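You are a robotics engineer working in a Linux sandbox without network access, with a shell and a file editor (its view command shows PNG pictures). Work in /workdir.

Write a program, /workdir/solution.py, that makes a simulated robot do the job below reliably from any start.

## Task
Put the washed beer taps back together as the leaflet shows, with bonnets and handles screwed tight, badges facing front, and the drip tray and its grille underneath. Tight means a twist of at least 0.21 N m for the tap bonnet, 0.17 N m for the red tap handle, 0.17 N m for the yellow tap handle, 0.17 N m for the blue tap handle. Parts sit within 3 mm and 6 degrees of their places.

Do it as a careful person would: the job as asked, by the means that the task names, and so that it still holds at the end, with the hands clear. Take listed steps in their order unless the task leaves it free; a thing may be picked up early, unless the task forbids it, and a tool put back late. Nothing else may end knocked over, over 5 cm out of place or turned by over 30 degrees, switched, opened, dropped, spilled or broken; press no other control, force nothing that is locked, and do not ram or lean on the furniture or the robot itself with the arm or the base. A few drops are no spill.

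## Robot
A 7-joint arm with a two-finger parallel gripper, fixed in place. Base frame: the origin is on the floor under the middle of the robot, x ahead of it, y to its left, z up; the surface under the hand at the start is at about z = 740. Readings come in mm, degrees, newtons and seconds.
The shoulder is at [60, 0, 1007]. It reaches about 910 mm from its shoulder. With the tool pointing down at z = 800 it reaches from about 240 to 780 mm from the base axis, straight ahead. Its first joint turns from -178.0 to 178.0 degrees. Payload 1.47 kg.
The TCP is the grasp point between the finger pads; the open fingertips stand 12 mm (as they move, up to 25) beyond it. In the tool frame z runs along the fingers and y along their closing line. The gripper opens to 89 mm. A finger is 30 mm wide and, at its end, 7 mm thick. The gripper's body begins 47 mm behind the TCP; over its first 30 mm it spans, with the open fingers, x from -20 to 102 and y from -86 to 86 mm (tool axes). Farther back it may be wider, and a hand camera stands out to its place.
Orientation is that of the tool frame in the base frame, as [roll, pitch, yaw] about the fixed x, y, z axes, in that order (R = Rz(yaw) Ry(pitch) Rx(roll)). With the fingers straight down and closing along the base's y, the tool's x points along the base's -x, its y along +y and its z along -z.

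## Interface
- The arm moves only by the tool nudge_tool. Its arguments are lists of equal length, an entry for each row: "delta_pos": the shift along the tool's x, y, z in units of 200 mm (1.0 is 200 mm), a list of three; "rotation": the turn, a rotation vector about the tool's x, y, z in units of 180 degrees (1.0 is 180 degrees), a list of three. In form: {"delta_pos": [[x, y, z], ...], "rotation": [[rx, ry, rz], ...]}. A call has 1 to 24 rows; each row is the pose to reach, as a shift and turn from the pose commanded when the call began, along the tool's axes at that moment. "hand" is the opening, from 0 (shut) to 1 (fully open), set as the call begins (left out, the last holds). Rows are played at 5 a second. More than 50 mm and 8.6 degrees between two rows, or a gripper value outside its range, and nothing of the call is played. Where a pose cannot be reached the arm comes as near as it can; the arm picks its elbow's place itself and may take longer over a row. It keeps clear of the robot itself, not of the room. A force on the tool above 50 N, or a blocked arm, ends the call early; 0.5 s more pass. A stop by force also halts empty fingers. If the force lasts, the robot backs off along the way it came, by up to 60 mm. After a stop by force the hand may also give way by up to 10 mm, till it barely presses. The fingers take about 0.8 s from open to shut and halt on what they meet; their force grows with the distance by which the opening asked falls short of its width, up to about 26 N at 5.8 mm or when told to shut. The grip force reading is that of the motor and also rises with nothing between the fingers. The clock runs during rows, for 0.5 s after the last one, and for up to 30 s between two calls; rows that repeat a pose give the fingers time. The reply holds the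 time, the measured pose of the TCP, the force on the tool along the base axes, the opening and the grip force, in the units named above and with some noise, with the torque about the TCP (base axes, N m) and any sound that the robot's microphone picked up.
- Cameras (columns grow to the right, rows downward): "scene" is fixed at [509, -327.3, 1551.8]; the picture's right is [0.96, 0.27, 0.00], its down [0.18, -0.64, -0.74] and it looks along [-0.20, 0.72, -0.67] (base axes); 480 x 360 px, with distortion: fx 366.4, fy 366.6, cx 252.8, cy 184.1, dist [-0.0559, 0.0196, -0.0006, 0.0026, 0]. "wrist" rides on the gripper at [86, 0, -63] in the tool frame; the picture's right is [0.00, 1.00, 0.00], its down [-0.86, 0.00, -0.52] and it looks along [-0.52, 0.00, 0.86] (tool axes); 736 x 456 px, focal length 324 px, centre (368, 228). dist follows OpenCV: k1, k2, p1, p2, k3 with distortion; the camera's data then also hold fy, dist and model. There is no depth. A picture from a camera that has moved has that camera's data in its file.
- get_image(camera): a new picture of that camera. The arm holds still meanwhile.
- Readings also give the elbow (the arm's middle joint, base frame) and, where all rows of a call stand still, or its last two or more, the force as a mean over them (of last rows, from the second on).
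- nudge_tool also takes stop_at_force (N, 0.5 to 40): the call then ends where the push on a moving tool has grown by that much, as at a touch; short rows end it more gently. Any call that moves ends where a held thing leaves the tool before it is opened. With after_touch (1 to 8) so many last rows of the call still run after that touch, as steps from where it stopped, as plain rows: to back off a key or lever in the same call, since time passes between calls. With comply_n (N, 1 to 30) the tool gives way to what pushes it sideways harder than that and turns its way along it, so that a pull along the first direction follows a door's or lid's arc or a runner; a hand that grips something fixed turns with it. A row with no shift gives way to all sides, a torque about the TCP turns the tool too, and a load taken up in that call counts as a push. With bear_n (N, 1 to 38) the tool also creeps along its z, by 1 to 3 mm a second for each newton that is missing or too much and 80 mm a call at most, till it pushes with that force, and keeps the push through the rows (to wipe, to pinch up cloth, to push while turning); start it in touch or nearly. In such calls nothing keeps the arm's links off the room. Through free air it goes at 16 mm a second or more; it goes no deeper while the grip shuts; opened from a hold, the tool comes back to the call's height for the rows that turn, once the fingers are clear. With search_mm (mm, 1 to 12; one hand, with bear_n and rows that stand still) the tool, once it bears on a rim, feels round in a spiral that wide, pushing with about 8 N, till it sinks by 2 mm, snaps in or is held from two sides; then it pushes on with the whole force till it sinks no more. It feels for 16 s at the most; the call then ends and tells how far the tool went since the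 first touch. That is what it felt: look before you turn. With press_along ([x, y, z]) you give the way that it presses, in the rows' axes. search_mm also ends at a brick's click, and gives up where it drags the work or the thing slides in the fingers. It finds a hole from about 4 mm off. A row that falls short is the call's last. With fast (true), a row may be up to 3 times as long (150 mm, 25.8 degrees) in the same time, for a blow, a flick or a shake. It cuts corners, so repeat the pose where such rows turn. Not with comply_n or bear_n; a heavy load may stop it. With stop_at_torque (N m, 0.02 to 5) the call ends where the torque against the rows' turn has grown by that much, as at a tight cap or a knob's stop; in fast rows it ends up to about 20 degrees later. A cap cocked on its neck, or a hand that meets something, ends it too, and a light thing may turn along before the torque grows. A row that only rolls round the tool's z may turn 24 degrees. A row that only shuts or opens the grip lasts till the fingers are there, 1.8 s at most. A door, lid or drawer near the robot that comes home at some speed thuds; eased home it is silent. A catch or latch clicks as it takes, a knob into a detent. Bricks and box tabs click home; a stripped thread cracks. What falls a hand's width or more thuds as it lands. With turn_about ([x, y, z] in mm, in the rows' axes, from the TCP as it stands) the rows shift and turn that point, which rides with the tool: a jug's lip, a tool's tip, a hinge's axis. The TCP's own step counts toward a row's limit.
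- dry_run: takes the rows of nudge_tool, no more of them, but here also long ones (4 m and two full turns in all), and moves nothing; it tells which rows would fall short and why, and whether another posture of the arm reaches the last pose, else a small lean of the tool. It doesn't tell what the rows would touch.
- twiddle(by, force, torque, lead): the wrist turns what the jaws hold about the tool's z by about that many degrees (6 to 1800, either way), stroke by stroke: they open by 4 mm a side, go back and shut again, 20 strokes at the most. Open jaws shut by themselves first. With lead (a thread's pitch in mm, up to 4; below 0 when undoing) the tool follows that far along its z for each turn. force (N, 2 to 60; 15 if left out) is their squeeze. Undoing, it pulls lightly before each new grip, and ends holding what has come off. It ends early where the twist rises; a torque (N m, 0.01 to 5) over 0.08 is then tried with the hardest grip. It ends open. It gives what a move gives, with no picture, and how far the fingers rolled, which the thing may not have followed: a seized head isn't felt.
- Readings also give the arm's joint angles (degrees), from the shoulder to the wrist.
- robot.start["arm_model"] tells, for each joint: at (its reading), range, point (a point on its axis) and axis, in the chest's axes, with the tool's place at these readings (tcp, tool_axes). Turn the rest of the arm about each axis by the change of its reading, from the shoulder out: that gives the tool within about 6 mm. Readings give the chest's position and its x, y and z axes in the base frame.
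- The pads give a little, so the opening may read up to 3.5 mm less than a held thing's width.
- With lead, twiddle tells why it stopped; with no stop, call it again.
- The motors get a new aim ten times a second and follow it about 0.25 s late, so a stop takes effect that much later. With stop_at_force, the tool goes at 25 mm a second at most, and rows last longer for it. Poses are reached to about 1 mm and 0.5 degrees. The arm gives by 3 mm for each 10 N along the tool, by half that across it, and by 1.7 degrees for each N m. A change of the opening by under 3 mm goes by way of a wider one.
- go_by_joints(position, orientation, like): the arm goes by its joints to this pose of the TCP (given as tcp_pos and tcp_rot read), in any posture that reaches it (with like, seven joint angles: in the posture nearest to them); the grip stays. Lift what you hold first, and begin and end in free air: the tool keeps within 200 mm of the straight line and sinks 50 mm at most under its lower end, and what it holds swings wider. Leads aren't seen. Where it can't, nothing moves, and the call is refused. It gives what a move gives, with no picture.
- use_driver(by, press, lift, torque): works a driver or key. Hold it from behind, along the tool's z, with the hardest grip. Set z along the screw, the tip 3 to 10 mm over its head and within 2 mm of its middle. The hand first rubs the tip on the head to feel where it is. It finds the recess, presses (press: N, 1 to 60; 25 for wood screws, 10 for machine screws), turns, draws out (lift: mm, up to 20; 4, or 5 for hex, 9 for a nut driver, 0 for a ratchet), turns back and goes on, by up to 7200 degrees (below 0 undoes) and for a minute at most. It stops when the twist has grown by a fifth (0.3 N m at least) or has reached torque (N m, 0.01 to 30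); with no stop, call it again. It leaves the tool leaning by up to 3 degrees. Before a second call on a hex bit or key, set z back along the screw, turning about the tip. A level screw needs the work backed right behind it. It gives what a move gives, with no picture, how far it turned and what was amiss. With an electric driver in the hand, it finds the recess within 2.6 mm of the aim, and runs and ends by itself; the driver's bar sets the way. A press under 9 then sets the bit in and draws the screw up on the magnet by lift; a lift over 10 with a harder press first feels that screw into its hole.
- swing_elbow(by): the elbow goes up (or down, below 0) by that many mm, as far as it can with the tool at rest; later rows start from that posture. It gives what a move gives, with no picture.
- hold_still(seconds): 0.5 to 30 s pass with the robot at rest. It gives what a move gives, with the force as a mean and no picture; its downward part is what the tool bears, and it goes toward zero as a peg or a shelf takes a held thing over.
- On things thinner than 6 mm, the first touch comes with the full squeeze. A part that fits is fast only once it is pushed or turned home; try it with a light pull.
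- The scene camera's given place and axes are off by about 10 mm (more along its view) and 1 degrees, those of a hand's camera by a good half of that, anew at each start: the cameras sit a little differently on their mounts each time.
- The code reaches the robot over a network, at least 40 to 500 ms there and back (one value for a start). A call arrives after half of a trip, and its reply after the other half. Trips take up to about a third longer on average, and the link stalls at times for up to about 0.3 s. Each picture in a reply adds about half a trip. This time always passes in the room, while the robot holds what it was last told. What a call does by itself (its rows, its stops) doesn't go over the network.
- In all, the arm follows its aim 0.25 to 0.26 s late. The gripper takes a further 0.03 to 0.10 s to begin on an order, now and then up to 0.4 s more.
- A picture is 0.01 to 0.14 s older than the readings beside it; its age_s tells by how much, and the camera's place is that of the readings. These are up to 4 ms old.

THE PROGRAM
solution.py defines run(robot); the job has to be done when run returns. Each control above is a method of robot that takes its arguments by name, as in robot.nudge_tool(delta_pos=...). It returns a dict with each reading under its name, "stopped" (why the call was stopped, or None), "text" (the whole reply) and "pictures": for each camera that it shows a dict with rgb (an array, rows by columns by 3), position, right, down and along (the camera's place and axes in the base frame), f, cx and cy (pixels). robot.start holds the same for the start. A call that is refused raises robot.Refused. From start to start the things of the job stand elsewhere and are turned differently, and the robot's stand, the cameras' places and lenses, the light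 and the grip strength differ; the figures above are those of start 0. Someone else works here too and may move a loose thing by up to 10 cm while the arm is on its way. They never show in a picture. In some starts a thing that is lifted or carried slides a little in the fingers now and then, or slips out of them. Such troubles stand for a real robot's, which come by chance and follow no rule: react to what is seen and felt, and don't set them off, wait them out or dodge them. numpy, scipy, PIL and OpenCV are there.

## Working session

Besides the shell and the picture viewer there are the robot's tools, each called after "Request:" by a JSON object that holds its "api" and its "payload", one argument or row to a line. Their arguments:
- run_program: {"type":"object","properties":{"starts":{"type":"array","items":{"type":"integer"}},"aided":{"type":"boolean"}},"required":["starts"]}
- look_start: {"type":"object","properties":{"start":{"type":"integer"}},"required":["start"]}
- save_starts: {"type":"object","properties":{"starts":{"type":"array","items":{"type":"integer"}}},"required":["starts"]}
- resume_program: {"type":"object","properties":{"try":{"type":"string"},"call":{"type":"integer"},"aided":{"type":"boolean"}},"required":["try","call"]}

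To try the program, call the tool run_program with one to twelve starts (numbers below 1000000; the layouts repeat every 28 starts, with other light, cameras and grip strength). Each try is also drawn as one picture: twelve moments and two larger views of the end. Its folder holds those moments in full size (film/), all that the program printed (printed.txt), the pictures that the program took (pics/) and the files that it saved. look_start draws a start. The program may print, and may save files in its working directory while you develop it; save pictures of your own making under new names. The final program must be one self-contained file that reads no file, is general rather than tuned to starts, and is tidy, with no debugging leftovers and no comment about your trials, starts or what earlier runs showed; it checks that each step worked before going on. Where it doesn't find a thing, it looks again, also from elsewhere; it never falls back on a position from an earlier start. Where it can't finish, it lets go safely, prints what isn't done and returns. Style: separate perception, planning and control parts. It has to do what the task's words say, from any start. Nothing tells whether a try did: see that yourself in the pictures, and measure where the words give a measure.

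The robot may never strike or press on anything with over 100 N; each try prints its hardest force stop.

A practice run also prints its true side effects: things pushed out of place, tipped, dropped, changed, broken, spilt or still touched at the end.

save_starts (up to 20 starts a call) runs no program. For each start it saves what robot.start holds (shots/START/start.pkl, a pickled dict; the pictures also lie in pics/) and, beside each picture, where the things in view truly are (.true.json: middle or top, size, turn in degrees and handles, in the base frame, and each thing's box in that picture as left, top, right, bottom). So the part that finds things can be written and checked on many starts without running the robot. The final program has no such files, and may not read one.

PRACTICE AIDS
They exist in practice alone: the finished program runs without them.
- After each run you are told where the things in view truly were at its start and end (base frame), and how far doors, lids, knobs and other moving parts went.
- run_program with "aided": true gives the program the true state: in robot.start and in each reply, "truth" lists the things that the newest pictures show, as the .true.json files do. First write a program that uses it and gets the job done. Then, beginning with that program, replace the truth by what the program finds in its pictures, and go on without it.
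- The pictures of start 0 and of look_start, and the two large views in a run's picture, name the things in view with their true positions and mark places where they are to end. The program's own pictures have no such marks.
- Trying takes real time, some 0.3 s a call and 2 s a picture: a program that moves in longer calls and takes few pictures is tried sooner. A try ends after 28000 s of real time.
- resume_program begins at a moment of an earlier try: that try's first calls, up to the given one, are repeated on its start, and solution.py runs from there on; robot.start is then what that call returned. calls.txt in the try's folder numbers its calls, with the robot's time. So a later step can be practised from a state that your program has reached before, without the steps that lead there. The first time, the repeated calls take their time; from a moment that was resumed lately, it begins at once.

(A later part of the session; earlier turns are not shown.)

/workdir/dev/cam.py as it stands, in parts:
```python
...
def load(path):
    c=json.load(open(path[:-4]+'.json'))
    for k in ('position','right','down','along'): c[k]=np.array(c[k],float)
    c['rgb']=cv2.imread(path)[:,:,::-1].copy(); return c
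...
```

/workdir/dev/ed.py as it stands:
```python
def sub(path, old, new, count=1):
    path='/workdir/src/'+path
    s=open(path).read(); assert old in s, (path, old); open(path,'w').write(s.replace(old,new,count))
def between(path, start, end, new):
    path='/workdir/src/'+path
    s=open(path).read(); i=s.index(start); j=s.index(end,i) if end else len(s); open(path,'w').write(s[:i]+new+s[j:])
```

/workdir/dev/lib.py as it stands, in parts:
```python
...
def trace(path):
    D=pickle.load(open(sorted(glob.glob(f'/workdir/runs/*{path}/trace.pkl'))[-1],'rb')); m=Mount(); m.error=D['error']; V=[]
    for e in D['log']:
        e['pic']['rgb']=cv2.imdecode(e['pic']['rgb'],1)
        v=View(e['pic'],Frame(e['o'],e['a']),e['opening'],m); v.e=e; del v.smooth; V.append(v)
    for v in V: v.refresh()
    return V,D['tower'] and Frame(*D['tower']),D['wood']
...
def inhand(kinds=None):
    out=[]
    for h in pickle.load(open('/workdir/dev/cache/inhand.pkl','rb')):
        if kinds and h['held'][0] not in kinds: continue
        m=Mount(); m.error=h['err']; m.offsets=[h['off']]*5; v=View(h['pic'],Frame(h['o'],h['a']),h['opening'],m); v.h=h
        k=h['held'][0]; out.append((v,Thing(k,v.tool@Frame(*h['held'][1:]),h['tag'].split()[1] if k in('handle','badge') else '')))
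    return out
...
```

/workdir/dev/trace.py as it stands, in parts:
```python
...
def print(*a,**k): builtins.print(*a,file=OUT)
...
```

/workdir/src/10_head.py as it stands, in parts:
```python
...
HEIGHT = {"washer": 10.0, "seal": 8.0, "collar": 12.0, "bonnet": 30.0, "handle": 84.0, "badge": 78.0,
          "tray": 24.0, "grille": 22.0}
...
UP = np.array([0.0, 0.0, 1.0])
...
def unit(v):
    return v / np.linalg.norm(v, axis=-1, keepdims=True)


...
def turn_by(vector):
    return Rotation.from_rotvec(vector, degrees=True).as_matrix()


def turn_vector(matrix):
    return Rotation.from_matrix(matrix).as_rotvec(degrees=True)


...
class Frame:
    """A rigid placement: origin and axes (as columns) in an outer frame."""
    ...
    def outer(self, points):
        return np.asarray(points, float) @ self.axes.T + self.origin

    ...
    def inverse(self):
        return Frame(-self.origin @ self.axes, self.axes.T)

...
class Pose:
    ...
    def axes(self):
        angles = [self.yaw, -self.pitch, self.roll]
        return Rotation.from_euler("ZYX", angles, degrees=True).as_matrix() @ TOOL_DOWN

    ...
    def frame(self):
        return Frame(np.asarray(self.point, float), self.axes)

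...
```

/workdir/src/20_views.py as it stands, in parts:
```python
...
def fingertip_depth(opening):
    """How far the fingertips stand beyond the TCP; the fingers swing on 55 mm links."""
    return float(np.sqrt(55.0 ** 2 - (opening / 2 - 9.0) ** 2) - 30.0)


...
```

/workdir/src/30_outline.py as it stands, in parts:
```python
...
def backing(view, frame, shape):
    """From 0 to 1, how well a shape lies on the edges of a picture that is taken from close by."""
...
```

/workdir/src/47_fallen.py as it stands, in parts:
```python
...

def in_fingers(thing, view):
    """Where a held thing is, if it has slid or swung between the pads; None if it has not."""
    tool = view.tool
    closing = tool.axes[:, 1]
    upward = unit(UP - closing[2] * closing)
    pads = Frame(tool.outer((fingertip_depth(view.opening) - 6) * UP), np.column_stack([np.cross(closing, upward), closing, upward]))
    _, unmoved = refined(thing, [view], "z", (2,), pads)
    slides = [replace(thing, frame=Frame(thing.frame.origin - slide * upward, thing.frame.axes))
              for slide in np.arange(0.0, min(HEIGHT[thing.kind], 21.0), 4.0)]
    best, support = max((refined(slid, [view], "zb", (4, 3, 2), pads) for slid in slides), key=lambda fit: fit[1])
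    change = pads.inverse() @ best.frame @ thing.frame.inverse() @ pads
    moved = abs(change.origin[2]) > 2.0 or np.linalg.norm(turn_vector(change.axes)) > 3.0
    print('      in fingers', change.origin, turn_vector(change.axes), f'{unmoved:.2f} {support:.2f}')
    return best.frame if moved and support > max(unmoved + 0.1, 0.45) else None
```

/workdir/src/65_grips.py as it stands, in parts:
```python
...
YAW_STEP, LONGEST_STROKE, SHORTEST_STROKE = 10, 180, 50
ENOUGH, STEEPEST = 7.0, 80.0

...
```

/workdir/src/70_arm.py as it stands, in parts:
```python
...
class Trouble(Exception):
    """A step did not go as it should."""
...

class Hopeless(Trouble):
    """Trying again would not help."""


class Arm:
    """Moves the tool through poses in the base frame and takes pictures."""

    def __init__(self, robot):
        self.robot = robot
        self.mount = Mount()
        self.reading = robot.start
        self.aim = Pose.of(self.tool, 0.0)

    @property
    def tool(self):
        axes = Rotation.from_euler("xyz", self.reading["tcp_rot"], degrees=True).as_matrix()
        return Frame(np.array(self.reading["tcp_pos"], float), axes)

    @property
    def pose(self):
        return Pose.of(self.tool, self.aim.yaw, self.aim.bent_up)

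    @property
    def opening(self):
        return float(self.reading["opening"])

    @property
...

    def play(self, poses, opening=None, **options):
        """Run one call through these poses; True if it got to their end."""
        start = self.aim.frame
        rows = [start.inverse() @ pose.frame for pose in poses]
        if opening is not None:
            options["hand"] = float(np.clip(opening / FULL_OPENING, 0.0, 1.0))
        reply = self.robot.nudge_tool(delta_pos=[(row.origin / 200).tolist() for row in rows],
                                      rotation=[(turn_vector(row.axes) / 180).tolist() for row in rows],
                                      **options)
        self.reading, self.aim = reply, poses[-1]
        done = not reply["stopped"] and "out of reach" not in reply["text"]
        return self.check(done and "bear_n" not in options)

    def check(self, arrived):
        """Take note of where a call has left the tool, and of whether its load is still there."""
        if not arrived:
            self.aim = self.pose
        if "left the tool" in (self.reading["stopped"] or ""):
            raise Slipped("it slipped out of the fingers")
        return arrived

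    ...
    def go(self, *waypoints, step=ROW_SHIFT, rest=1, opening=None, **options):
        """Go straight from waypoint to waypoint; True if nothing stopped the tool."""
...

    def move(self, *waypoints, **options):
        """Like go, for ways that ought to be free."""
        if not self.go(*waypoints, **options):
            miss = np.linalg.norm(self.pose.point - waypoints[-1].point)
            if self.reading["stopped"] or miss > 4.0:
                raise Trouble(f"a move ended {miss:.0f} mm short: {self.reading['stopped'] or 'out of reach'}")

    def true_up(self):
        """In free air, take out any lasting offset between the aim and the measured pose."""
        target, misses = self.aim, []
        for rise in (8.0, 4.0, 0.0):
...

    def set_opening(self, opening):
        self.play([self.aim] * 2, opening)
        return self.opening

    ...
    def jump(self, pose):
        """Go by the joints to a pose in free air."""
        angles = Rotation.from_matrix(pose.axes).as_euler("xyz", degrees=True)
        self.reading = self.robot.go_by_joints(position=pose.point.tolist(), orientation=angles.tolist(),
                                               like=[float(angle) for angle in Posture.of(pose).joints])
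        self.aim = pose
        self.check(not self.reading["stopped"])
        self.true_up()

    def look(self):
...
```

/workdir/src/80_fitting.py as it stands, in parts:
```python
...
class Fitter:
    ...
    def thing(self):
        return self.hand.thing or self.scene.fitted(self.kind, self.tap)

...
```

```bash
cd /workdir; cat src/20_views.py; cat dev/p32.py dev/p35.py dev/x6.py dev/brief.sh; ls runs | tail -30
```

```text
# ======================================================================================
# Perception: pictures and the hand camera's calibration
# ======================================================================================

CAMERA_IN_TOOL = np.array([86.0, 0.0, -63.0])


def fingertip_depth(opening):
    """How far the fingertips stand beyond the TCP; the fingers swing on 55 mm links."""
    return float(np.sqrt(55.0 ** 2 - (opening / 2 - 9.0) ** 2) - 30.0)


class Mount:
    """How the hand camera really sits, as a correction of the place that its pictures state."""

    def __init__(self):
        self.error = np.zeros(6)
        self.offsets = []

    def note(self, stated, tool):
        self.offsets.append(stated.origin - tool.outer(CAMERA_IN_TOOL))

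    def correct(self, stated, error=None):
        error = self.error if error is None else error
        origin = stated.outer(error[:3]) - np.median(self.offsets, axis=0)
        return Frame(origin, stated.axes @ turn_by(error[3:]))


class View:
    """A picture of the hand camera, with the tool's pose and opening at that time."""

    def __init__(self, picture, tool, opening, mount):
        self.rgb = np.ascontiguousarray(picture["rgb"], dtype=np.uint8)
        self.smooth = cv2.GaussianBlur(self.rgb.astype(np.float32), (0, 0), 0.6)
        axes = np.array([picture["right"], picture["down"], picture["along"]], float).T
        self.stated = Frame(np.array(picture["position"], float), Rotation.from_matrix(axes).as_matrix())
        self.focal = float(picture["f"])
        self.centre = np.array([picture["cx"], picture["cy"]], float) - 0.5
        self.tool, self.opening, self.mount = tool, opening, mount
        mount.note(self.stated, tool)
        self.refresh()

    def refresh(self):
        self.camera = self.mount.correct(self.stated)
        self.eye = self.camera.origin
        self.clear = self._clear_of_fingers()

    def project(self, points):
        local = self.camera.inner(points)
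        return self.centre + self.focal * local[..., :2] / np.maximum(local[..., 2:], 1e-3)

    def rays(self, pixels, camera=None):
        flat = (np.asarray(pixels, float) - self.centre) / self.focal
        local = np.concatenate([flat, np.ones_like(flat[..., :1])], axis=-1)
        return local @ (camera or self.camera).axes.T

    def on_level(self, pixels, z):
        rays = self.rays(pixels)
        return self.eye + rays * (z - self.eye[2]) / np.minimum(rays[..., 2:], -1e-3)

    def sample(self, image, pixels):
        pixels = np.asarray(pixels, np.float32)
        grid = np.clip(pixels if pixels.ndim == 3 else pixels.reshape(1, -1, 2), -9, 9999)
        values = cv2.remap(image, grid, None, cv2.INTER_LINEAR)
        return values.reshape(pixels.shape[:-1] + image.shape[2:])

    def shows(self, points):
        """Which points lie in the picture and not behind a finger."""
        return self.sample(self.clear, self.project(points)) == 255

    def _clear_of_fingers(self):
        mask = np.full(self.rgb.shape[:2], 255, np.uint8)
        tip, gap = fingertip_depth(self.opening), self.opening / 2
        blocks = [((-1.5, 10.0), (tip + 2, tip - 20)), ((-1.5, 17.0), (tip - 14, tip - 50)),
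                  ((-12.0, 43.0), (tip - 44, -60.0))]
        for side in (-1, 1):
            for across, depth in blocks:
                corners = [(x, side * (gap + y), z) for x in (-18, 18) for y in across for z in depth]
                pixels = self.project(self.tool.outer(corners))
                cv2.fillConvexPoly(mask, cv2.convexHull(np.round(pixels).astype(np.int32)), 0)
        return mask


def calibrate(mount, views):
    """Find the camera's mounting error from features matched between views.

    Returns the number of matches that agree with the result.
    """
    sift = cv2.SIFT_create(nfeatures=2500, contrastThreshold=0.012, enable_precise_upscale=True)
    features = []
    for view in views:
        keys, codes = sift.detectAndCompute(cv2.cvtColor(view.rgb, cv2.COLOR_RGB2GRAY), view.clear)
        features.append((np.array([key.pt for key in keys]), codes))

    def misfit(error, pairs):
        cameras = [mount.correct(view.stated, error) for view in views]
        distances = []
        for i, j, pixels_i, pixels_j in pairs:
            ray_i, ray_j = views[i].rays(pixels_i, cameras[i]), views[j].rays(pixels_j, cameras[j])
            base = cameras[j].origin - cameras[i].origin
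            line_i, line_j = np.cross(base, ray_j), np.cross(ray_i, base)
            norm = np.hypot(np.linalg.norm(line_i @ cameras[i].axes[:, :2], axis=1),
                            np.linalg.norm(line_j @ cameras[j].axes[:, :2], axis=1))
            distances.append(views[i].focal * np.sum(ray_i * line_i, axis=1) / np.maximum(norm, 1e-9))
        return np.concatenate(distances)

    pairs = []
    for i, (pixels_i, codes_i) in enumerate(features):
        for j, (pixels_j, codes_j) in enumerate(features[:i]):
            if min(len(pixels_i), len(pixels_j)) < 10 or np.linalg.norm(views[i].eye - views[j].eye) < 30:
                continue
            found = [a for a, b in cv2.BFMatcher().knnMatch(codes_i, codes_j, k=2)
                     if a.distance < 0.78 * b.distance]
            a, b = pixels_i[[m.queryIdx for m in found]], pixels_j[[m.trainIdx for m in found]]
            near = np.abs(misfit(mount.error, [(i, j, a, b)])) < 18 if found else []
            if np.sum(near) >= 8:
                pairs.append((i, j, a[near], b[near]))
    if not pairs:
        return 0
    for scale in (5.0, 1.5, 0.4):
        mount.error = least_squares(misfit, mount.error, args=(pairs,), loss="cauchy", f_scale=scale).x
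    for view in views:
        view.refresh()
    return int(np.sum(np.abs(misfit(mount.error, pairs)) < 0.8))


class Plan:
    """A level grid of points, for looking at a picture as if from straight above."""

    def __init__(self, frame, x_range, y_range, step):
        self.frame, self.step = frame, step
        self.corner = np.array([x_range[0], y_range[0]], float)
        x, y = np.meshgrid(np.arange(*x_range, step), np.arange(*y_range, step))
        self.local = np.stack([x, y, np.zeros_like(x)], axis=-1)

    def points(self, height):
        return self.frame.outer(self.local + height * UP)

    def draw(self, view, image, height):
        """The image on the grid at this height, and which cells it covers."""
        pixels = view.project(self.points(height))
        return view.sample(image, pixels), view.sample(view.clear, pixels) == 255

    def point(self, column, row, height=0.0):
        return self.frame.outer([*(self.corner + self.step * np.array([column, row])), height])

    def cell(self, point):
        return np.round((self.frame.inner(point)[:2] - self.corner) / self.step).astype(int)


def wood_colour(view, plan, share):
    """The colour of the warmest share of what a view shows of a plan, or None if that is little."""
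    rgb, seen = plan.draw(view, view.rgb, 0.0)
    colours = rgb[seen].astype(float)
    if len(colours) < 60:
        return None
    warmth = np.minimum(colours[:, 0], 2 * colours[:, 1] - colours[:, 0] / 2) - colours[:, 2]
    return np.median(colours[warmth >= np.quantile(warmth, 1 - share)], axis=0)


def against_wood(rgb, wood):
    """Lightness, redness and blueness on a log scale, all zero for the bench's wood."""
    logs = np.log((rgb.astype(np.float32) + 8) / (wood.astype(np.float32) + 8))
    red, green, blue = np.moveaxis(logs, -1, 0)
    return np.stack([logs.mean(axis=-1), red - green, blue - green], axis=-1)


def oddness(tones):
    """Above 1 for what is neither the bench's wood nor a shadow on it."""
    return np.linalg.norm(tones / np.float32([0.6, 0.12, 0.18]), axis=-1)


def ramp(value, low, high):
    return np.clip((value - low) / (high - low), 0.0, 1.0).astype(np.float32)


import sys; sys.path.insert(0,'dev')
from lib import *
np.set_printoptions(precision=1,suppress=True,floatmode='fixed',sign=' ')
def handle_shape(eye):
    radius, height = RADIUS["handle"], HEIGHT["handle"]
    return np.vstack([end_rim(eye, height - 4.5, 1, radius, 5.0), end_rim(eye, 0.8, -1, 8.6, 0.8), arc(16 * UP, 8.2, bearing(eye), 60.0, spacing=0.5),
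                      flanks(eye, 18 * UP, (height - 8) * UP, (8.1, radius), spacing=3.0),
                      flanks(eye, 2 * UP, 15 * UP, (8.5, 8.5), spacing=3.0)])
import lib; lib.handle_shape=handle_shape
def backing(view,thing,tol):
    o=thing.shape(thing.frame.inner(view.eye)); p=thing.frame.outer(o[:,:3]); seen=view.shows(p)
    if seen.sum()<8: return 0.0
    p,t=p[seen],o[seen,3:]@thing.frame.axes.T
    e,across,c=nearest_edges(view,p,t,2*tol)
    gap=np.linalg.norm(e-view.project(p),axis=1)
    w=0.3+np.abs(across[:,1])
    return float(np.sum(w*ramp(c,2,14)*np.exp(-(gap/tol)**2))/w.sum())
def pads_of(view):
    tool = view.tool; closing = tool.axes[:, 1]; upward = unit(UP - closing[2] * closing)
    return Frame(tool.outer((fingertip_depth(view.opening) - 6) * UP), np.column_stack([np.cross(closing, upward), closing, upward]))
if __name__=='__main__':
  for v,th in inhand(sys.argv[1:]):
    P=pads_of(v); t=v.h['t']
    S=np.arange(-2,min(HEIGHT[th.kind],21),1.0); A=np.arange(-18,19,3.0) if th.kind!='handle' else np.arange(-9,9.1,1.5)
    def at(s,a): return replace(th,frame=P@Frame(-s*UP,turn_by([0,a,0]))@P.inverse()@th.frame)
    G=np.array([[backing(v,at(s,a),2.0) for a in A] for s in S]); z=len(A)//2
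    i=G[:,z].argmax(); k,j=np.unravel_index(G.argmax(),G.shape)
    print(f"{v.h['s']:>3} {v.h['i']:3} {th.kind:7s} p{Pose.of(v.tool,0).pitch:4.0f} w{v.opening:5.1f} nom {G[1:4,z].max():.2f} slide {S[i]:3.0f} {G[i,z]:.2f} both {S[k]:3.0f} {A[j]:5.1f} {G[k,j]:.2f}", ((t['centre']-th.middle)@P.axes,t['tilt']) if t else '')
import sys; sys.path.insert(0,'dev')
from lib import *
import collections
rng=np.random.default_rng(0); R=collections.defaultdict(list)
for h in pickle.load(open('dev/cache/hover.pkl','rb')):
    m=Mount(); m.error=h['err']; m.offsets=[h['off']]*5; v=View(h['pic'],Frame(h['o'],h['a']),h['opening'],m); k=h['k']; t=h['t']
    z=h['floor']+{'badge':RACK_SEAT,'handle':BOARD_TOP}.get(k,0)
    yaw=t['yaw']+90
    if k=='badge' and not faces_robot(Frame.flat(*t['centre'][:2],z,yaw)): yaw+=180
    th=Thing(k,Frame.flat(*t['centre'][:2],z,yaw)); free='xyc' if k in PANS else 'xy'
    def fit(d):
        s=replace(th,frame=Frame(th.frame.origin+d,th.frame.axes)); f,sup=refined(s,[v],free,(5,3,2),Frame(s.middle,np.eye(3)))
        return f,sup,backing(v,f.frame,f.shape),np.linalg.norm(f.middle-s.middle)
    f,sup,b,sh=fit(rng.normal(0,.7,3)*[1,1,0]); e=(f.middle-th.middle)@turn_z(Pose.of(v.tool,0).yaw)
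    fa=[fit(d*heading(a)) for d,a in zip((6,9,14,40),rng.uniform(0,360,4))]
    R[k].append((e[0],e[1],sup,b,sh,max([x[2] for x in fa if x[3]<2.5],default=0),max([x[1] for x in fa if x[3]<2.5],default=0)))
for k,r in R.items():
    r=np.array(r); print(k,len(r),'bias',r[:,:2].mean(0),'sd',r[:,:2].std(0),'sup',np.sort(r[:,2])[:4],'back',np.sort(r[:,3])[:4],'shift',np.sort(r[:,4])[-2:],'FALSE back',np.sort(r[:,5])[-3:],'sup',np.sort(r[:,6])[-3:])
def _run(robot):
    arm=Arm(robot); scene=first_survey(arm); hand=Hand(arm,scene)
    rng=np.random.default_rng(int(abs(robot.start['tcp_pos'][0])*10+abs(robot.start['force'][0])*1000))
    taps=list(TAP_Y)
    for kind in ('badge',rng.choice(RINGS),'bonnet','handle','bonnet','collar','badge'):
        tap=taps[rng.integers(3)]
        while not scene.loose(kind,tap): tap=taps[rng.integers(3)]
        try:
            hand.fetch(kind,tap); thing=hand.thing; TAG[0]='held'; arm.look()
            placing=plan_placing(scene,thing,tap,arm.pose) if not setattr(thing,'frame',arm.tool@hand.held) else None
            way=hand.room(arm.opening).route(arm.aim,placing.pose.raised(entry_height(kind)))
            rows=[]
            for w in way: rows+=arm.rows_to(rows[-1] if rows else arm.aim,w,ROW_SHIFT)
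            k=int(len(rows)*rng.uniform(0.35,0.9))
            for i in range(0,k,8): arm.play(rows[i:min(i+8,k)])
            hand.thing=None
            try: arm.play(rows[k:k+3]+rows[k:k+3][-1:]*3,WIDTH[kind]+14)
            except Slipped: pass
            scene.things.remove(thing); note(arm,f'DROP {thing.name} from {scene.tower.inner(arm.tool.origin)}')
            TAG[0]='survey '+thing.name; n=len(LOG); hand.look_from(survey_poses(scene.tower))
            ts=[t for e in LOG[n:] for t in e['truth'] or [] if kind in t['name'] and thing.colour in t['name']]
            old=[o.middle for o in scene.things if o.kind==kind]+DROPPED
            ts=[t for t in ts if all(np.linalg.norm(t['centre']-o)>6 for o in old)]
            if not ts: print('  GONE'); continue
            t=ts[-1]; DROPPED.append(np.array(t['centre'])); print('  LIES',t['name'],scene.tower.inner(t['centre']),t['yaw'],t['tilt'],t['foot_top_z'])
            if t['centre'][2]>700:
                TAG[0]='close '+thing.name; hand.look_around(np.array(t['centre']))
        except Trouble as e:
            note(arm,f'TROUBLE {e}'); hand.thing=None; arm.set_opening(arm.opening+8); arm.move(arm.aim.raised(30))
DROPPED=[]
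#!/bin/bash
# brief.sh RUN START [pattern to drop]
grep -v -E "s [0-9]+ \+ 1[5-8][0-9] pitch.*[0-9] $|true up|s shift|s miss" runs/$1_start$2/log.txt | sed -E 's/ +/ /g; s/ F \[[^]]*\]//; s/ in row [0-9]+: the//; s/force on the tool/F/; s/ Tz -?0.0[0-9]?//' | cut -c1-${3:-170}
025_start1
025_start12
025_start138
025_start32
026_start12
027_start112
027_start115
027_start118
027_start121
027_start124
027_start127
027_start133
027_start136
028_start1
028_start112
028_start121
028_start124
028_start130
028_start135
028_start21
028_start4
029_start1
029_start121
029_start124
029_start135
029_start138
029_start21
030_start135
030_start21
031_start21
```

```bash
cd /workdir
grep -h -o -E "(twist|torque)[^[]*$" runs/028_start130/log.txt | sort | uniq -c | sort -rn | head -5; grep -n -i -m3 "torque" runs/028_start130/calls.txt | cut -c1-400; python3 - <<'E'
import pickle,collections
D=pickle.load(open('/workdir/runs/028_start130/trace.pkl','rb'))
print(D.keys())
D=pickle.load(open('/workdir/runs/031_start21/trace.pkl','rb'))
print(collections.Counter(c[7] for c in D['calls']).most_common(5))
E
grep -E "inspect" runs/028_start*/log.txt | awk '{print}' | sed -E 's/ F \[.*//; s/runs.028_//; s/.log.txt: +//' | awk '{s=$NF; if (s<0.6) print}' | head -30; grep -h -E "s [0-9]+ \+ [0-9-]+ pitch" runs/028_start130/log.txt | tail -12 | cut -c1-150
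```

```text
     10 torque grew by the
      2 torque grew by th
dict_keys(['log', 'error', 'tower', 'wood'])
start1[15] 99s inspect yellow badge [ 0.   0.  -2.6] support 0.55
start1[17] 113s inspect yellow badge [ 0.   0.  -0.4] support 0.58
start1[98] 675s inspect blue badge [ 0.   0.  -0.4] support 0.36
start1[100] 688s inspect blue badge [ 0.   0.  -0.5] support 0.54
start1[103] 715s inspect washer [ 0.   0.  -0.6] support 0.36
start1[105] 733s inspect washer [0.  0.  0.9] support 0.51
start1[181] 1280s inspect collar [ 0.   0.  -0.8] support 0.49
start1[186] 1358s inspect blue handle [0.  0.  0.6] support 0.53
start1[189] 1385s inspect washer [ 0.   0.  -0.6] support 0.58
start1[220] 1633s inspect collar [0.  0.  0.2] support 0.36
start1[222] 1650s inspect collar [0. 0. 0.] support 0.55
start1[226] 1684s inspect washer [0.  0.  8.2] support 0.44
start1[228] 1701s inspect washer [ 0.   0.  -1.1] support 0.53
start1[292] 2129s inspect collar [ 0.   0.  -1.1] support 0.32
start1[329] 2340s inspect collar [0.  0.  0.8] support 0.39
start1[354] 2547s inspect yellow handle [0.  0.  0.4] support 0.46
start1[358] 2614s inspect red handle [ 0.  0. -0.] support 0.39
start1[360] 2629s inspect red handle [ 0.   0.  -0.3] support 0.59
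start112[21] 150s inspect yellow badge [ 0.   0.  -0.7] support 0.39
start112[23] 164s inspect yellow badge [ 0.   0.  -1.5] support 0.51
start112[26] 197s inspect washer [ 0.   0.  -0.6] support 0.47
start112[78] 617s inspect blue handle [ 0.   0.  -1.9] support 0.32
start112[102] 727s inspect washer [0.  0.  0.3] support 0.55
start112[124] 959s inspect washer [ 0.   0.  10.3] support 0.45
start112[126] 978s inspect washer [0.  0.  1.5] support 0.55
start112[131] 1036s inspect seal [0.  0.  0.9] support 0.46
start112[143] 1198s inspect collar [ 0.   0.  -0.7] support 0.49
start112[147] 1288s inspect yellow handle [ 0.   0.  -0.5] support 0.46
start112[151] 1360s inspect red handle [ 0.  0. -0.] support 0.53
start121[17] 118s inspect blue badge [ 0.  0. -1.] support 0.40
   [303] 1970s 1090 + 66 pitch -0 F [0.3, -0.6, -0.6] Tz 0.31 w 24.9 27.7 
   [307] 1995s 0 + 180 pitch -0 F [-0.3, 0.4, 3.7] Tz -0.03 w 24.9 27.5 
   [307] 2004s 180 + 180 pitch -0 F [1.0, 0.9, -0.1] Tz -0.03 w 24.5 28.0 
   [307] 2010s 360 + 180 pitch -0 F [1.2, -0.3, 0.5] Tz -0.01 w 24.6 27.8 
   [307] 2016s 540 + 180 pitch -0 F [0.1, -0.2, 3.0] Tz 0.06 w 24.7 27.7 
   [307] 2023s 720 + 180 pitch -0 F [0.1, 0.2, 0.5] Tz -0.03 w 25.0 27.8 
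   [307] 2029s 900 + 180 pitch -0 F [0.2, 0.0, 1.0] Tz 0.05 w 24.7 28.0 
   [307] 2033s 1080 + 5 pitch 0 F [0.0, 0.8, -0.3] Tz -0.04 w 24.9 27.8 in row 4: the torque grew by the
   [307] 2036s 1085 + 7 pitch 0 F [0.2, 0.1, 0.3] Tz -0.03 w 24.8 27.2 in row 4: the torque grew by the
   [307] 2040s 1093 + 66 pitch -0 F [-1.6, -1.0, -0.4] Tz 0.13 w 24.8 27.9 
   [307] 2044s 1159 + 66 pitch -0 F [1.5, 1.3, 1.7] Tz 0.16 w 24.9 27.5 
   [307] 2049s 1225 + 66 pitch -0 F [-4.0, -0.6, -0.5] Tz 0.17 w 24.6 28.2 Traceback (most recent call last):
  File "<stdin>", line 4, in <module>
FileNotFoundError: [Errno 2] No such file or directory: '/workdir/runs/031_start21/trace.pkl'
```

```bash
cd /workdir; dev/brief.sh 028 130 170 | tail -32; cat src/48_room.py | sed -n 1,70p
```

```text
 [331] 2475s grille end at 4.0 w 14.0 0.1 F 
 [331] 2478s catches at 4.0 off [ 1.3 -1.6 4. ] w 4.6 26.2 F 
 [331] 2480s catches at 4.0 off [ 2.1 -0.6 4. ] w 4.6 26.2 F 
 [331] 2483s catches at 4.0 off [-0.2 2.6 4. ] w 4.6 26.0 F 
 [331] 2486s catches at 3.9 off [-1.5 -0.3 3.9] w 5.1 26.7 F 
 [331] 2488s catches at 3.9 off [-0.1 -1.7 3.9] w 4.6 26.5 F 
 [331] 2491s catches at 4.0 off [3.7 0.8 4. ] w 4.8 26.6 F 
 [331] 2494s catches at 4.1 off [1.5 3.9 4.1] w 4.8 26.5 F 
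 [331] 2497s catches at 4.0 off [-1.8 3. 4. ] w 4.8 27.0 F 
 [331] 2500s catches at 4.1 off [-2.8 1.4 4.1] w 4.8 26.5 F 
 [331] 2503s catches at 3.9 off [-3.4 -1.7 3.9] w 5.4 26.1 F 
 [331] 2506s catches at 4.0 off [-0.8 -1.8 4. ] w 4.8 26.6 F 
 [331] 2509s catches at 4.0 off [ 0.2 -1.9 4. ] w 4.7 26.4 F 
 [331] 2511s grille rests at 4.0 off [ 2.6 -1.7] w 4.7 26.6 F 
 [331] 2512s TROUBLE it does not go in at [-146.3 83.9 52.6] w 14.4 0.1 
 [332] 2520s grille end at 4.1 w 14.4 0.1 F 
 [332] 2522s catches at 4.0 off [ 0.5 -1.5 4. ] w 5.0 26.7 F 
 [332] 2526s catches at 3.8 off [ 2.7 -0.3 3.8] w 4.7 26.7 F 
 [332] 2528s catches at 3.9 off [-0.3 1.3 3.9] w 4.7 26.7 F 
 [332] 2531s catches at 3.9 off [-2.1 0.7 3.9] w 4.7 26.6 F 
 [332] 2534s catches at 3.8 off [-0.2 -1.7 3.8] w 4.7 26.8 F 
 [332] 2536s catches at 3.9 off [4. 0.7 3.9] w 4.7 26.5 F 
 [332] 2539s catches at 3.9 off [0.9 3.2 3.9] w 4.7 26.5 F 
 [332] 2542s catches at 4.0 off [-1. 3. 4.] w 5.1 26.6 F 
 [332] 2545s catches at 4.1 off [-3. 1.8 4.1] w 5.1 26.8 F 
 [332] 2548s catches at 3.8 off [-3.4 -0.8 3.8] w 5.2 26.4 F 
 [332] 2551s catches at 3.9 off [-1.9 -1.8 3.9] Tz 0.1 w 5.3 26.4 F 
 [332] 2554s catches at 3.8 off [ 0.9 -1.9 3.8] w 4.8 26.5 F 
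 [332] 2556s grille rests at 3.9 off [ 3.3 -1.5] w 4.8 26.4 F 
 [332] 2558s TROUBLE it does not go in at [-146.3 86.7 52.7] w 13.7 0.0 
NOT DONE: grille holder it does not go in
 [333] 2578s END w 13.7 0.0 
# ======================================================================================
# Perception: what else stands on the bench
# ======================================================================================


def never_wood(views, wood, plan, heights):
    """For each height, the cells through which no view sees the bench's wood."""
    points = np.stack([plan.points(height) for height in heights]).reshape(-1, plan.local.shape[1], 3)
    blocked = np.ones(points.shape[:2], bool)
    for view in views:
        odd, pixels = oddness(against_wood(view.smooth, wood)), view.project(points)
        blocked &= (view.sample(odd, pixels) > 0.8) | (view.sample(view.clear, pixels) < 255)
    return blocked.reshape(len(heights), -1, points.shape[1])


def leaflet_shape(eye):
    """Its frame stands at the middle of the bottom edge, and it leans back along x."""
    top = turn_by([0, LEAFLET_LEAN, 0]) @ (LEAFLET_LENGTH * UP)
    left, right = np.array([[0, LEAFLET_HALF, LEAFLET_FOOT], [0, -LEAFLET_HALF, LEAFLET_FOOT]])
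    return np.vstack([line(*ends, spacing=8.0) for ends in ((left, right), (left, left + top), (right, right + top))])


def find_leaflet(views, wood, tower):
    """The board with the leaflet, which stands behind the tower, and its outline's support."""
    plan = Plan(tower, (0, 260), (-480, 280), 3.0)
    blocked = never_wood(views, wood, plan, [0.0])[0]
    half = LEAFLET_HALF
    patches = [(0, 1.0, [(0, 15, -half, half)]), (0, -1.0, [(-15, 0, -half, half)]),
               (0, -0.2, [(0, 20, half + 5, half + 30), (0, 20, -half - 30, -half - 5)])]
    rough, _ = match_patches(plan, [blocked], np.ones_like(blocked), patches, range(-14, 15))
    return max((fit_shape(views, rough @ Frame.flat(0, y, 0), leaflet_shape, "xyc", (8, 5, 3)) for y in (-12, 0, 12)),
               key=lambda fit: fit[1])


def leaflet_solid(leaflet):
    face = leaflet @ Frame(LEAFLET_FOOT * UP, turn_by([0, LEAFLET_LEAN, 0]))
    return Solid.block((0, 120), (-LEAFLET_HALF - 4, LEAFLET_HALF + 4), (-10, LEAFLET_LENGTH + 4)).within(face)


def find_clutter(views, wood, tower, leaflet, things):
    """Blocks that enclose all else that stands on the bench, and spots that lie well on it."""
    plan, heights, tile = Plan(tower, (-400, 200), (-660, 420), 5.0), np.arange(0, 240, 10.0), 6
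    ground = plan.points(0.0)
    tops = 10.0 * np.cumprod(never_wood(views, wood, plan, heights), axis=0).sum(axis=0)

    bare = cv2.morphologyEx(np.uint8(tops == 0), cv2.MORPH_OPEN, np.ones((5, 5), np.uint8))
    outline = max(cv2.findContours(bare, cv2.RETR_EXTERNAL, cv2.CHAIN_APPROX_SIMPLE)[0], key=cv2.contourArea)
    bench = cv2.fillConvexPoly(np.zeros_like(bare), cv2.convexHull(outline), 1)
    from_edge = plan.step * cv2.distanceTransform(bench, cv2.DIST_L2, 3)
    tower_and_shade = Solid.block((PLATE_X[0], 200), (-PLATE_Y, PLATE_Y), (0, 10)).within(tower)
    known = Space([tower_and_shade] + [solid for thing in things for solid in thing.solids])
    before_leaflet = leaflet.frame.inner(ground)[..., 0] < -leaflet.half[0] - 12.0
    taken = np.uint8((tops > 0) & (known.distance(ground + 2 * UP, 20.0) > 10.0) & before_leaflet & (from_edge > 12))
    taken = cv2.morphologyEx(taken, cv2.MORPH_OPEN, np.ones((3, 3), np.uint8)) > 0
    for thing in things:
        if thing.kind in ("handle", "badge") and not thing.fitted_at:
            on_rack = np.linalg.norm((ground - thing.middle)[..., :2], axis=-1) < 110
            tops[on_rack] = np.minimum(tops[on_rack], 20.0)

    blocks = []
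    tiles = np.add.outer(np.arange(len(tops)) // tile * 1000, np.arange(tops.shape[1]) // tile)
    for cells in (taken & (tiles == index) for index in np.unique(tiles[taken])):
        x, y, _ = plan.local[cells].T
        block = Solid.block((x.min() - 3, x.max() + 3), (y.min() - 3, y.max() + 3), (0, tops[cells].max()))
        blocks.append(block.within(tower))
    return blocks, ground[::3, ::3][from_edge[::3, ::3] > 60]
```

```bash
cd /workdir; cp -r src /tmp/src_028; python3 - <<'E'
exec(open('dev/ed.py').read())
# ---------------- arm
sub('70_arm.py','''class Hopeless(Trouble):''','''class Strained(Trouble):
    """The arm has got into a posture from which it does not reach."""


class Hopeless(Trouble):''')
between('70_arm.py','''    def move(self''','''    def set_opening''','''    def move(self, *waypoints, **options):
        """Like go, for ways that ought to be free."""
        if not self.go(*waypoints, **options):
            miss = np.linalg.norm(self.pose.point - waypoints[-1].point)
            if self.reading["stopped"]:
                raise Trouble(f"a move was stopped {miss:.0f} mm short: {self.reading['stopped']}")
            if miss > 4.0:
                raise Strained(f"a move ended {miss:.0f} mm short")

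''')
sub('70_arm.py','''        self.check(not self.reading["stopped"])
        self.true_up()
''','''        miss = pose.frame.inverse() @ self.tool
        self.check(np.linalg.norm(miss.origin) < 3.0 and np.linalg.norm(turn_vector(miss.axes)) < 1.5)
''')
sub('70_arm.py','''    def play(self, poses''','''    @property
    def stopped(self):
        """Why the last call ended early, if it did."""
        return self.reading["stopped"] or ""

    def play(self, poses''')
sub('70_arm.py','''if "left the tool" in (self.reading["stopped"] or ""):''','''if "left the tool" in self.stopped:''')
sub('70_arm.py','''            if self.reading["stopped"]:
                raise Trouble(f"a move was stopped {miss:.0f} mm short: {self.reading['stopped']}")''','''            if self.stopped:
                raise Trouble(f"a move was stopped {miss:.0f} mm short: {self.stopped}")''')
sub('70_arm.py','''done = not reply["stopped"] and''','''done = not self.stopped and''')
sub('70_arm.py','''return self.check(done and "bear_n" not in options)''','''return self.check(done)''')
sub('65_grips.py','ENOUGH, STEEPEST = 7.0, 80.0','ENOUGH, STEEPEST = 7.0, 66.0')

# ---------------- in_fingers
between('47_fallen.py','def in_fingers','',
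'''def in_fingers(thing, view):
    """Where a held thing is, if it has slid or swung between the pads; None if it has not."""
    tool = view.tool
    closing = tool.axes[:, 1]
    upward = unit(UP - closing[2] * closing)
    pads = Frame(tool.outer((fingertip_depth(view.opening) - 6) * UP), np.column_stack([np.cross(closing, upward), closing, upward]))

    def moved(slide, swing):
        return pads @ Frame(-slide * UP, turn_by([0, swing, 0])) @ pads.inverse() @ thing.frame

    def rating(change):
        return backing(view, moved(*change), thing.shape) - 0.002 * abs(change[0]) - 0.005 * abs(change[1])

    unmoved = max(rating((slide, 0)) for slide in range(-3, 2))
    if unmoved >= (0.3 if thing.kind == "badge" else 0.5):
        return None
    swings = np.linspace(-1, 1, 13) * (9 if thing.kind == "handle" else 18)
    change = max(product(np.arange(-2.0, min(HEIGHT[thing.kind], 21.0)), swings), key=rating)
    print('      in fingers', change, f'{unmoved:.2f} {rating(change):.2f}')
    return moved(*change) if rating(change) >= max(0.55, unmoved + 0.2) else None


''')
E
cat > dev/p36.py <<'E'
import sys; sys.path.insert(0,'dev')
from lib import *
for v,th in inhand():
    t=v.h['t']; r=in_fingers(th,v)
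    if r is not None or (t and np.linalg.norm(t['centre']-th.middle)>4):
        print(v.h['s'],v.h['i'],th.kind,'APPLIED' if r is not None else 'none',t and ((t['centre']-th.middle),t['tilt']), r is not None and replace(th,frame=r).middle-th.middle)
E
python3 dev/p36.py 2>&1 | tail -60
```

```text
      in fingers (np.float64(3.0), np.float64(2.9999999999999973)) 0.45 0.84
1 286 collar APPLIED (array([-0.66,  1.32,  1.67]), 1) [-0.44  0.62 -3.28]
      in fingers (np.float64(1.0), np.float64(0.0)) 0.49 0.49
      in fingers (np.float64(-2.0), np.float64(-9.0)) 0.15 0.36
      in fingers (np.float64(0.0), np.float64(0.0)) 0.00 0.00
      in fingers (np.float64(-1.0), np.float64(-9.0)) 0.14 0.90
121 129 grille APPLIED (array([-0.63,  0.88, -6.55]), 5) [-2.    0.01  0.82]
      in fingers (np.float64(-2.0), np.float64(-15.0)) 0.43 0.58
130 298 collar none (array([0.68, 5.74, 0.47]), 0) False
```

```bash
cd /workdir; for s in 1 4 21 112 121 130 135; do echo "== $s"; grep -E -A9 "^tray holder" runs/028_start$s/log.txt | grep -E "holds|rests|pushed|s tray|TROUBLE|catches" | sed -E 's/ +/ /g; s/ F \[.*//' | cut -c1-150; grep -E "grille (end|rests)" runs/028_start$s/log.txt | head -3 | sed -E 's/ +/ /g; s/ F \[.*//' | cut -c1-100; done; cat dev/p26.py; sed -n 1,45p src/40_tower.py
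```

```text
== 1
 [384] 2741s TROUBLE it does not keep still at [-227. -23.6 181.1]
 [409] 2853s TROUBLE it does not keep still at [-227.8 -23.7 181.7]
 [434] 2970s TROUBLE it does not keep still at [-227.3 -23.5 179.6]
 [436] 2982s holds [-238.2 -4.1 12. ] axis [0. 0. 1.] yaw -96 pitch 0 q [ 48 -3 14 150 1 33 -68]
 [438] 2989s tray rests at -5.5 off [ 0.2 -2. ]
 [438] 2998s pushed [-167.3 -1.3 34.1]
 [441] 3039s grille end at 3.7
 [441] 3072s grille rests at 2.6 off [ 0.7 -1.3]
 [442] 3082s grille end at 2.3
== 4
 [104] 1101s TROUBLE a move ended 118 mm short: out of reach at [-218.2 44.9 252.7]
 [106] 1117s holds [-241.6 -4.1 12. ] axis [0. 0. 1.] yaw -88 pitch 0 q [ 145 -60 -90 135 112 -70 -176]
 [106] 1118s TROUBLE a move ended 60 mm short: out of reach at [-237.6 -6.1 69.7]
 [109] 1150s TROUBLE a move ended 17 mm short: out of reach at [-141.7 -340.5 177.6]
 [111] 1164s TROUBLE a move ended 20 mm short: out of reach at [-141.9 -343.9 177.9]
 [113] 1179s TROUBLE a move ended 19 mm short: out of reach at [-141.9 -342.7 177.9]
 [115] 1194s TROUBLE a move ended 17 mm short: out of reach at [-142. -341.2 178.8]
 [117] 1208s TROUBLE a move ended 18 mm short: out of reach at [-142.3 -341.5 177.8]
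 [119] 1223s TROUBLE a move ended 17 mm short: out of reach at [-141.8 -340.2 177.9]
 [121] 1251s holds [ 26.9 -268.1 11. ] axis [0. 0. 1.] yaw -180 pitch -60 q [ 9 40 -13 138 -6 -58 10]
 [123] 1266s grille end at -4.1
 [123] 1268s grille rests at -3.9 off [-1.4 -0.6]
 [123] 1278s grille end at -4.0
== 21
== 112
 [160] 1412s holds [-249.4 -3.2 12. ] axis [0. 0. 1.] yaw -86 pitch 0 q [ 92 -11 -20 157 -7 34 -62]
 [161] 1419s tray rests at 0.1 off [0. 0.4]
 [161] 1430s pushed [-167.8 0.5 36.6]
 [165] 1471s grille end at 2.8
 [165] 1491s grille rests at 1.9 off [-1.2 4.5]
 [165] 1500s grille end at 1.5
== 121
 [120] 1165s TROUBLE it does not keep still at [-261.9 -62.3 181.5]
 [126] 1198s holds [-266.6 -43.5 12. ] axis [0. 0. 1.] yaw -92 pitch 0 q [-12 -5 8 151 1 34 -93]
 [127] 1204s tray rests at 0.2 off [-0.7 0.5]
 [127] 1213s pushed [-167.9 -0.4 35.8]
 [128] 1215s tray [-1.1 1.1 0. ] 0.1 0.58
 [132] 1256s grille end at 1.1
 [132] 1265s grille end at 1.3
== 130
 [311] 2067s holds [-212.4 -42. 12. ] axis [0. 0. 1.] yaw -92 pitch 0 q [ 6 -4 -2 151 0 34 -84]
 [313] 2076s tray rests at -2.4 off [ 0.5 -0.3]
 [325] 2200s grille end at 5.2
 [325] 2242s grille rests at 4.4 off [ 2.8 -1.6]
 [326] 2250s grille end at 4.0
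== 135
 [141] 1506s holds [-233.4 4.6 12. ] axis [0. 0. 1.] yaw -99 pitch 0 q [-33 12 -14 130 5 38 -87]
 [143] 1514s tray rests at -2.8 off [ 0.7 -0.2]
 [146] 1566s grille end at 1.3
 [146] 1576s grille end at 1.3
import sys; sys.path.insert(0,'dev')
from lib import *
R=sum([pickle.load(open(f'dev/cache/fallen{s}.pkl','rb')) for s in (112,124)],[]); C={}; ims=[]
for s,idx,kind,col,o,a,sup,t in sorted(R,key=lambda r:r[2]):
    if s not in C: C[s]=trace(f'027_start{s}')
    V,T,w=C[s]; vs=[V[i] for i in idx]; th=Thing(kind,Frame(o,a),col)
    tones=np.median(tones_at(vs,w,upper_skin(th)),axis=0); p=paints(tones)
    extra=''
    if kind=='bonnet':
        fl=replace(th,frame=th.frame@Frame(30*UP,turn_by([180,0,0]))); extra=[bore_contrast(x,vs) and round(float(bore_contrast(x,vs)),1) for x in (th,fl)]
    if kind=='badge': extra=f'faceup {-a[2,0]:.2f}'
    print(len(ims),s,th.name,T.inner(th.middle).round(),'tilt',round(np.degrees(np.arccos(a[2,2]))),t['tilt'],f'sup {sup:.2f} err {np.linalg.norm(th.middle-t["centre"]):.1f}',tones,col and f'{p[col]:.1f}',extra)
    v=vs[0]; h=int(324/np.linalg.norm(v.eye-th.middle)*(HEIGHT[kind]/2+14))*3
    ims.append(label(cv2.resize(crop(cv2.resize(v.rgb,None,fx=3,fy=3,interpolation=cv2.INTER_CUBIC),v.project(th.middle)*3,h),(130,130),interpolation=cv2.INTER_AREA),len(ims)))
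save(tile(ims,10))
# ======================================================================================
# Perception: the tower
# ======================================================================================


def greyness(tones):
    """1 for metal, black and white things, 0 for wood."""
    return ramp(tones[..., 2] - tones[..., 1], 0.12, 0.32)


def darkness(tones):
    return ramp(-tones[..., 0], 0.7, 1.15)


def dark_lines(tones, width):
    """1 for streaks that are darker than both their sides and under so many cells wide."""
    lightness = np.ascontiguousarray(tones[..., 0])
    return ramp(cv2.morphologyEx(lightness, cv2.MORPH_BLACKHAT, np.ones((width, width), np.uint8)), 0.1, 0.45)


def tower_shape(eye):
    (front, back), side = PLATE_X, PLATE_Y
    edges = [box_outline(eye, (front, -side, 0), (back, side, PLATE_TOP), spacing=6.0)]
    for y in TAP_Y.values():
        edges.append(box_outline(eye, (-SOCKET_HALF[0], y - SOCKET_HALF[1], SOCKET_FOOT + 2),
                                 (SOCKET_HALF[0], y + SOCKET_HALF[1], SOCKET_TOP), spacing=1.5))
        edges.append(flanks(eye, (STUD_X, y, NECK_TOP + 5), (STUD_X, y, STUD_TOP - 2), [STUD_RADIUS] * 2))
    return np.vstack(edges)


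def tower_solids(tower, but_stud=None):
    solids = [Solid.block(PLATE_X, (-PLATE_Y, PLATE_Y), (0, PLATE_TOP + 0.5)),
              Solid.block(RAIL_X, (-RAIL_Y[1], RAIL_Y[1]), (0, RAIL_TOP)),
              Solid.rod((0, 0, 0), (0, 0, 14), 40.0), Solid.rod((0, 0, 0), (0, 0, BAR_HEIGHT), COLUMN_RADIUS),
              Solid.rod((0, -BAR_HALF, BAR_HEIGHT), (0, BAR_HALF, BAR_HEIGHT), BAR_RADIUS)]
    for side in (-1, 1):
        solids.append(Solid.block((PLATE_X[0], RAIL_X[1]), (side * RAIL_Y[0], side * (RAIL_Y[1] + 4)), (0, RAIL_TOP)))
    for tap, y in TAP_Y.items():
        half_x, half_y = SOCKET_HALF
        solids += [Solid.block((-half_x, half_x), (y - half_y, y + half_y), (BAR_HEIGHT, SOCKET_TOP)),
                   Solid.rod((0, y, BAR_HEIGHT), (-40, y, BAR_HEIGHT), 17.0),
                   Solid.rod((0, y, BAR_HEIGHT), (STUD_X - 16, y, BAR_HEIGHT), 13.0),
                   Solid.rod((STUD_X - 8, y, BAR_HEIGHT), (SPOUT_X, y, SPOUT_HEIGHT + 16), 9.0),
                   Solid.rod((SPOUT_X, y, SPOUT_HEIGHT), (SPOUT_X, y, SPOUT_HEIGHT + 22), 8.0)]
        if tap != but_stud:
```

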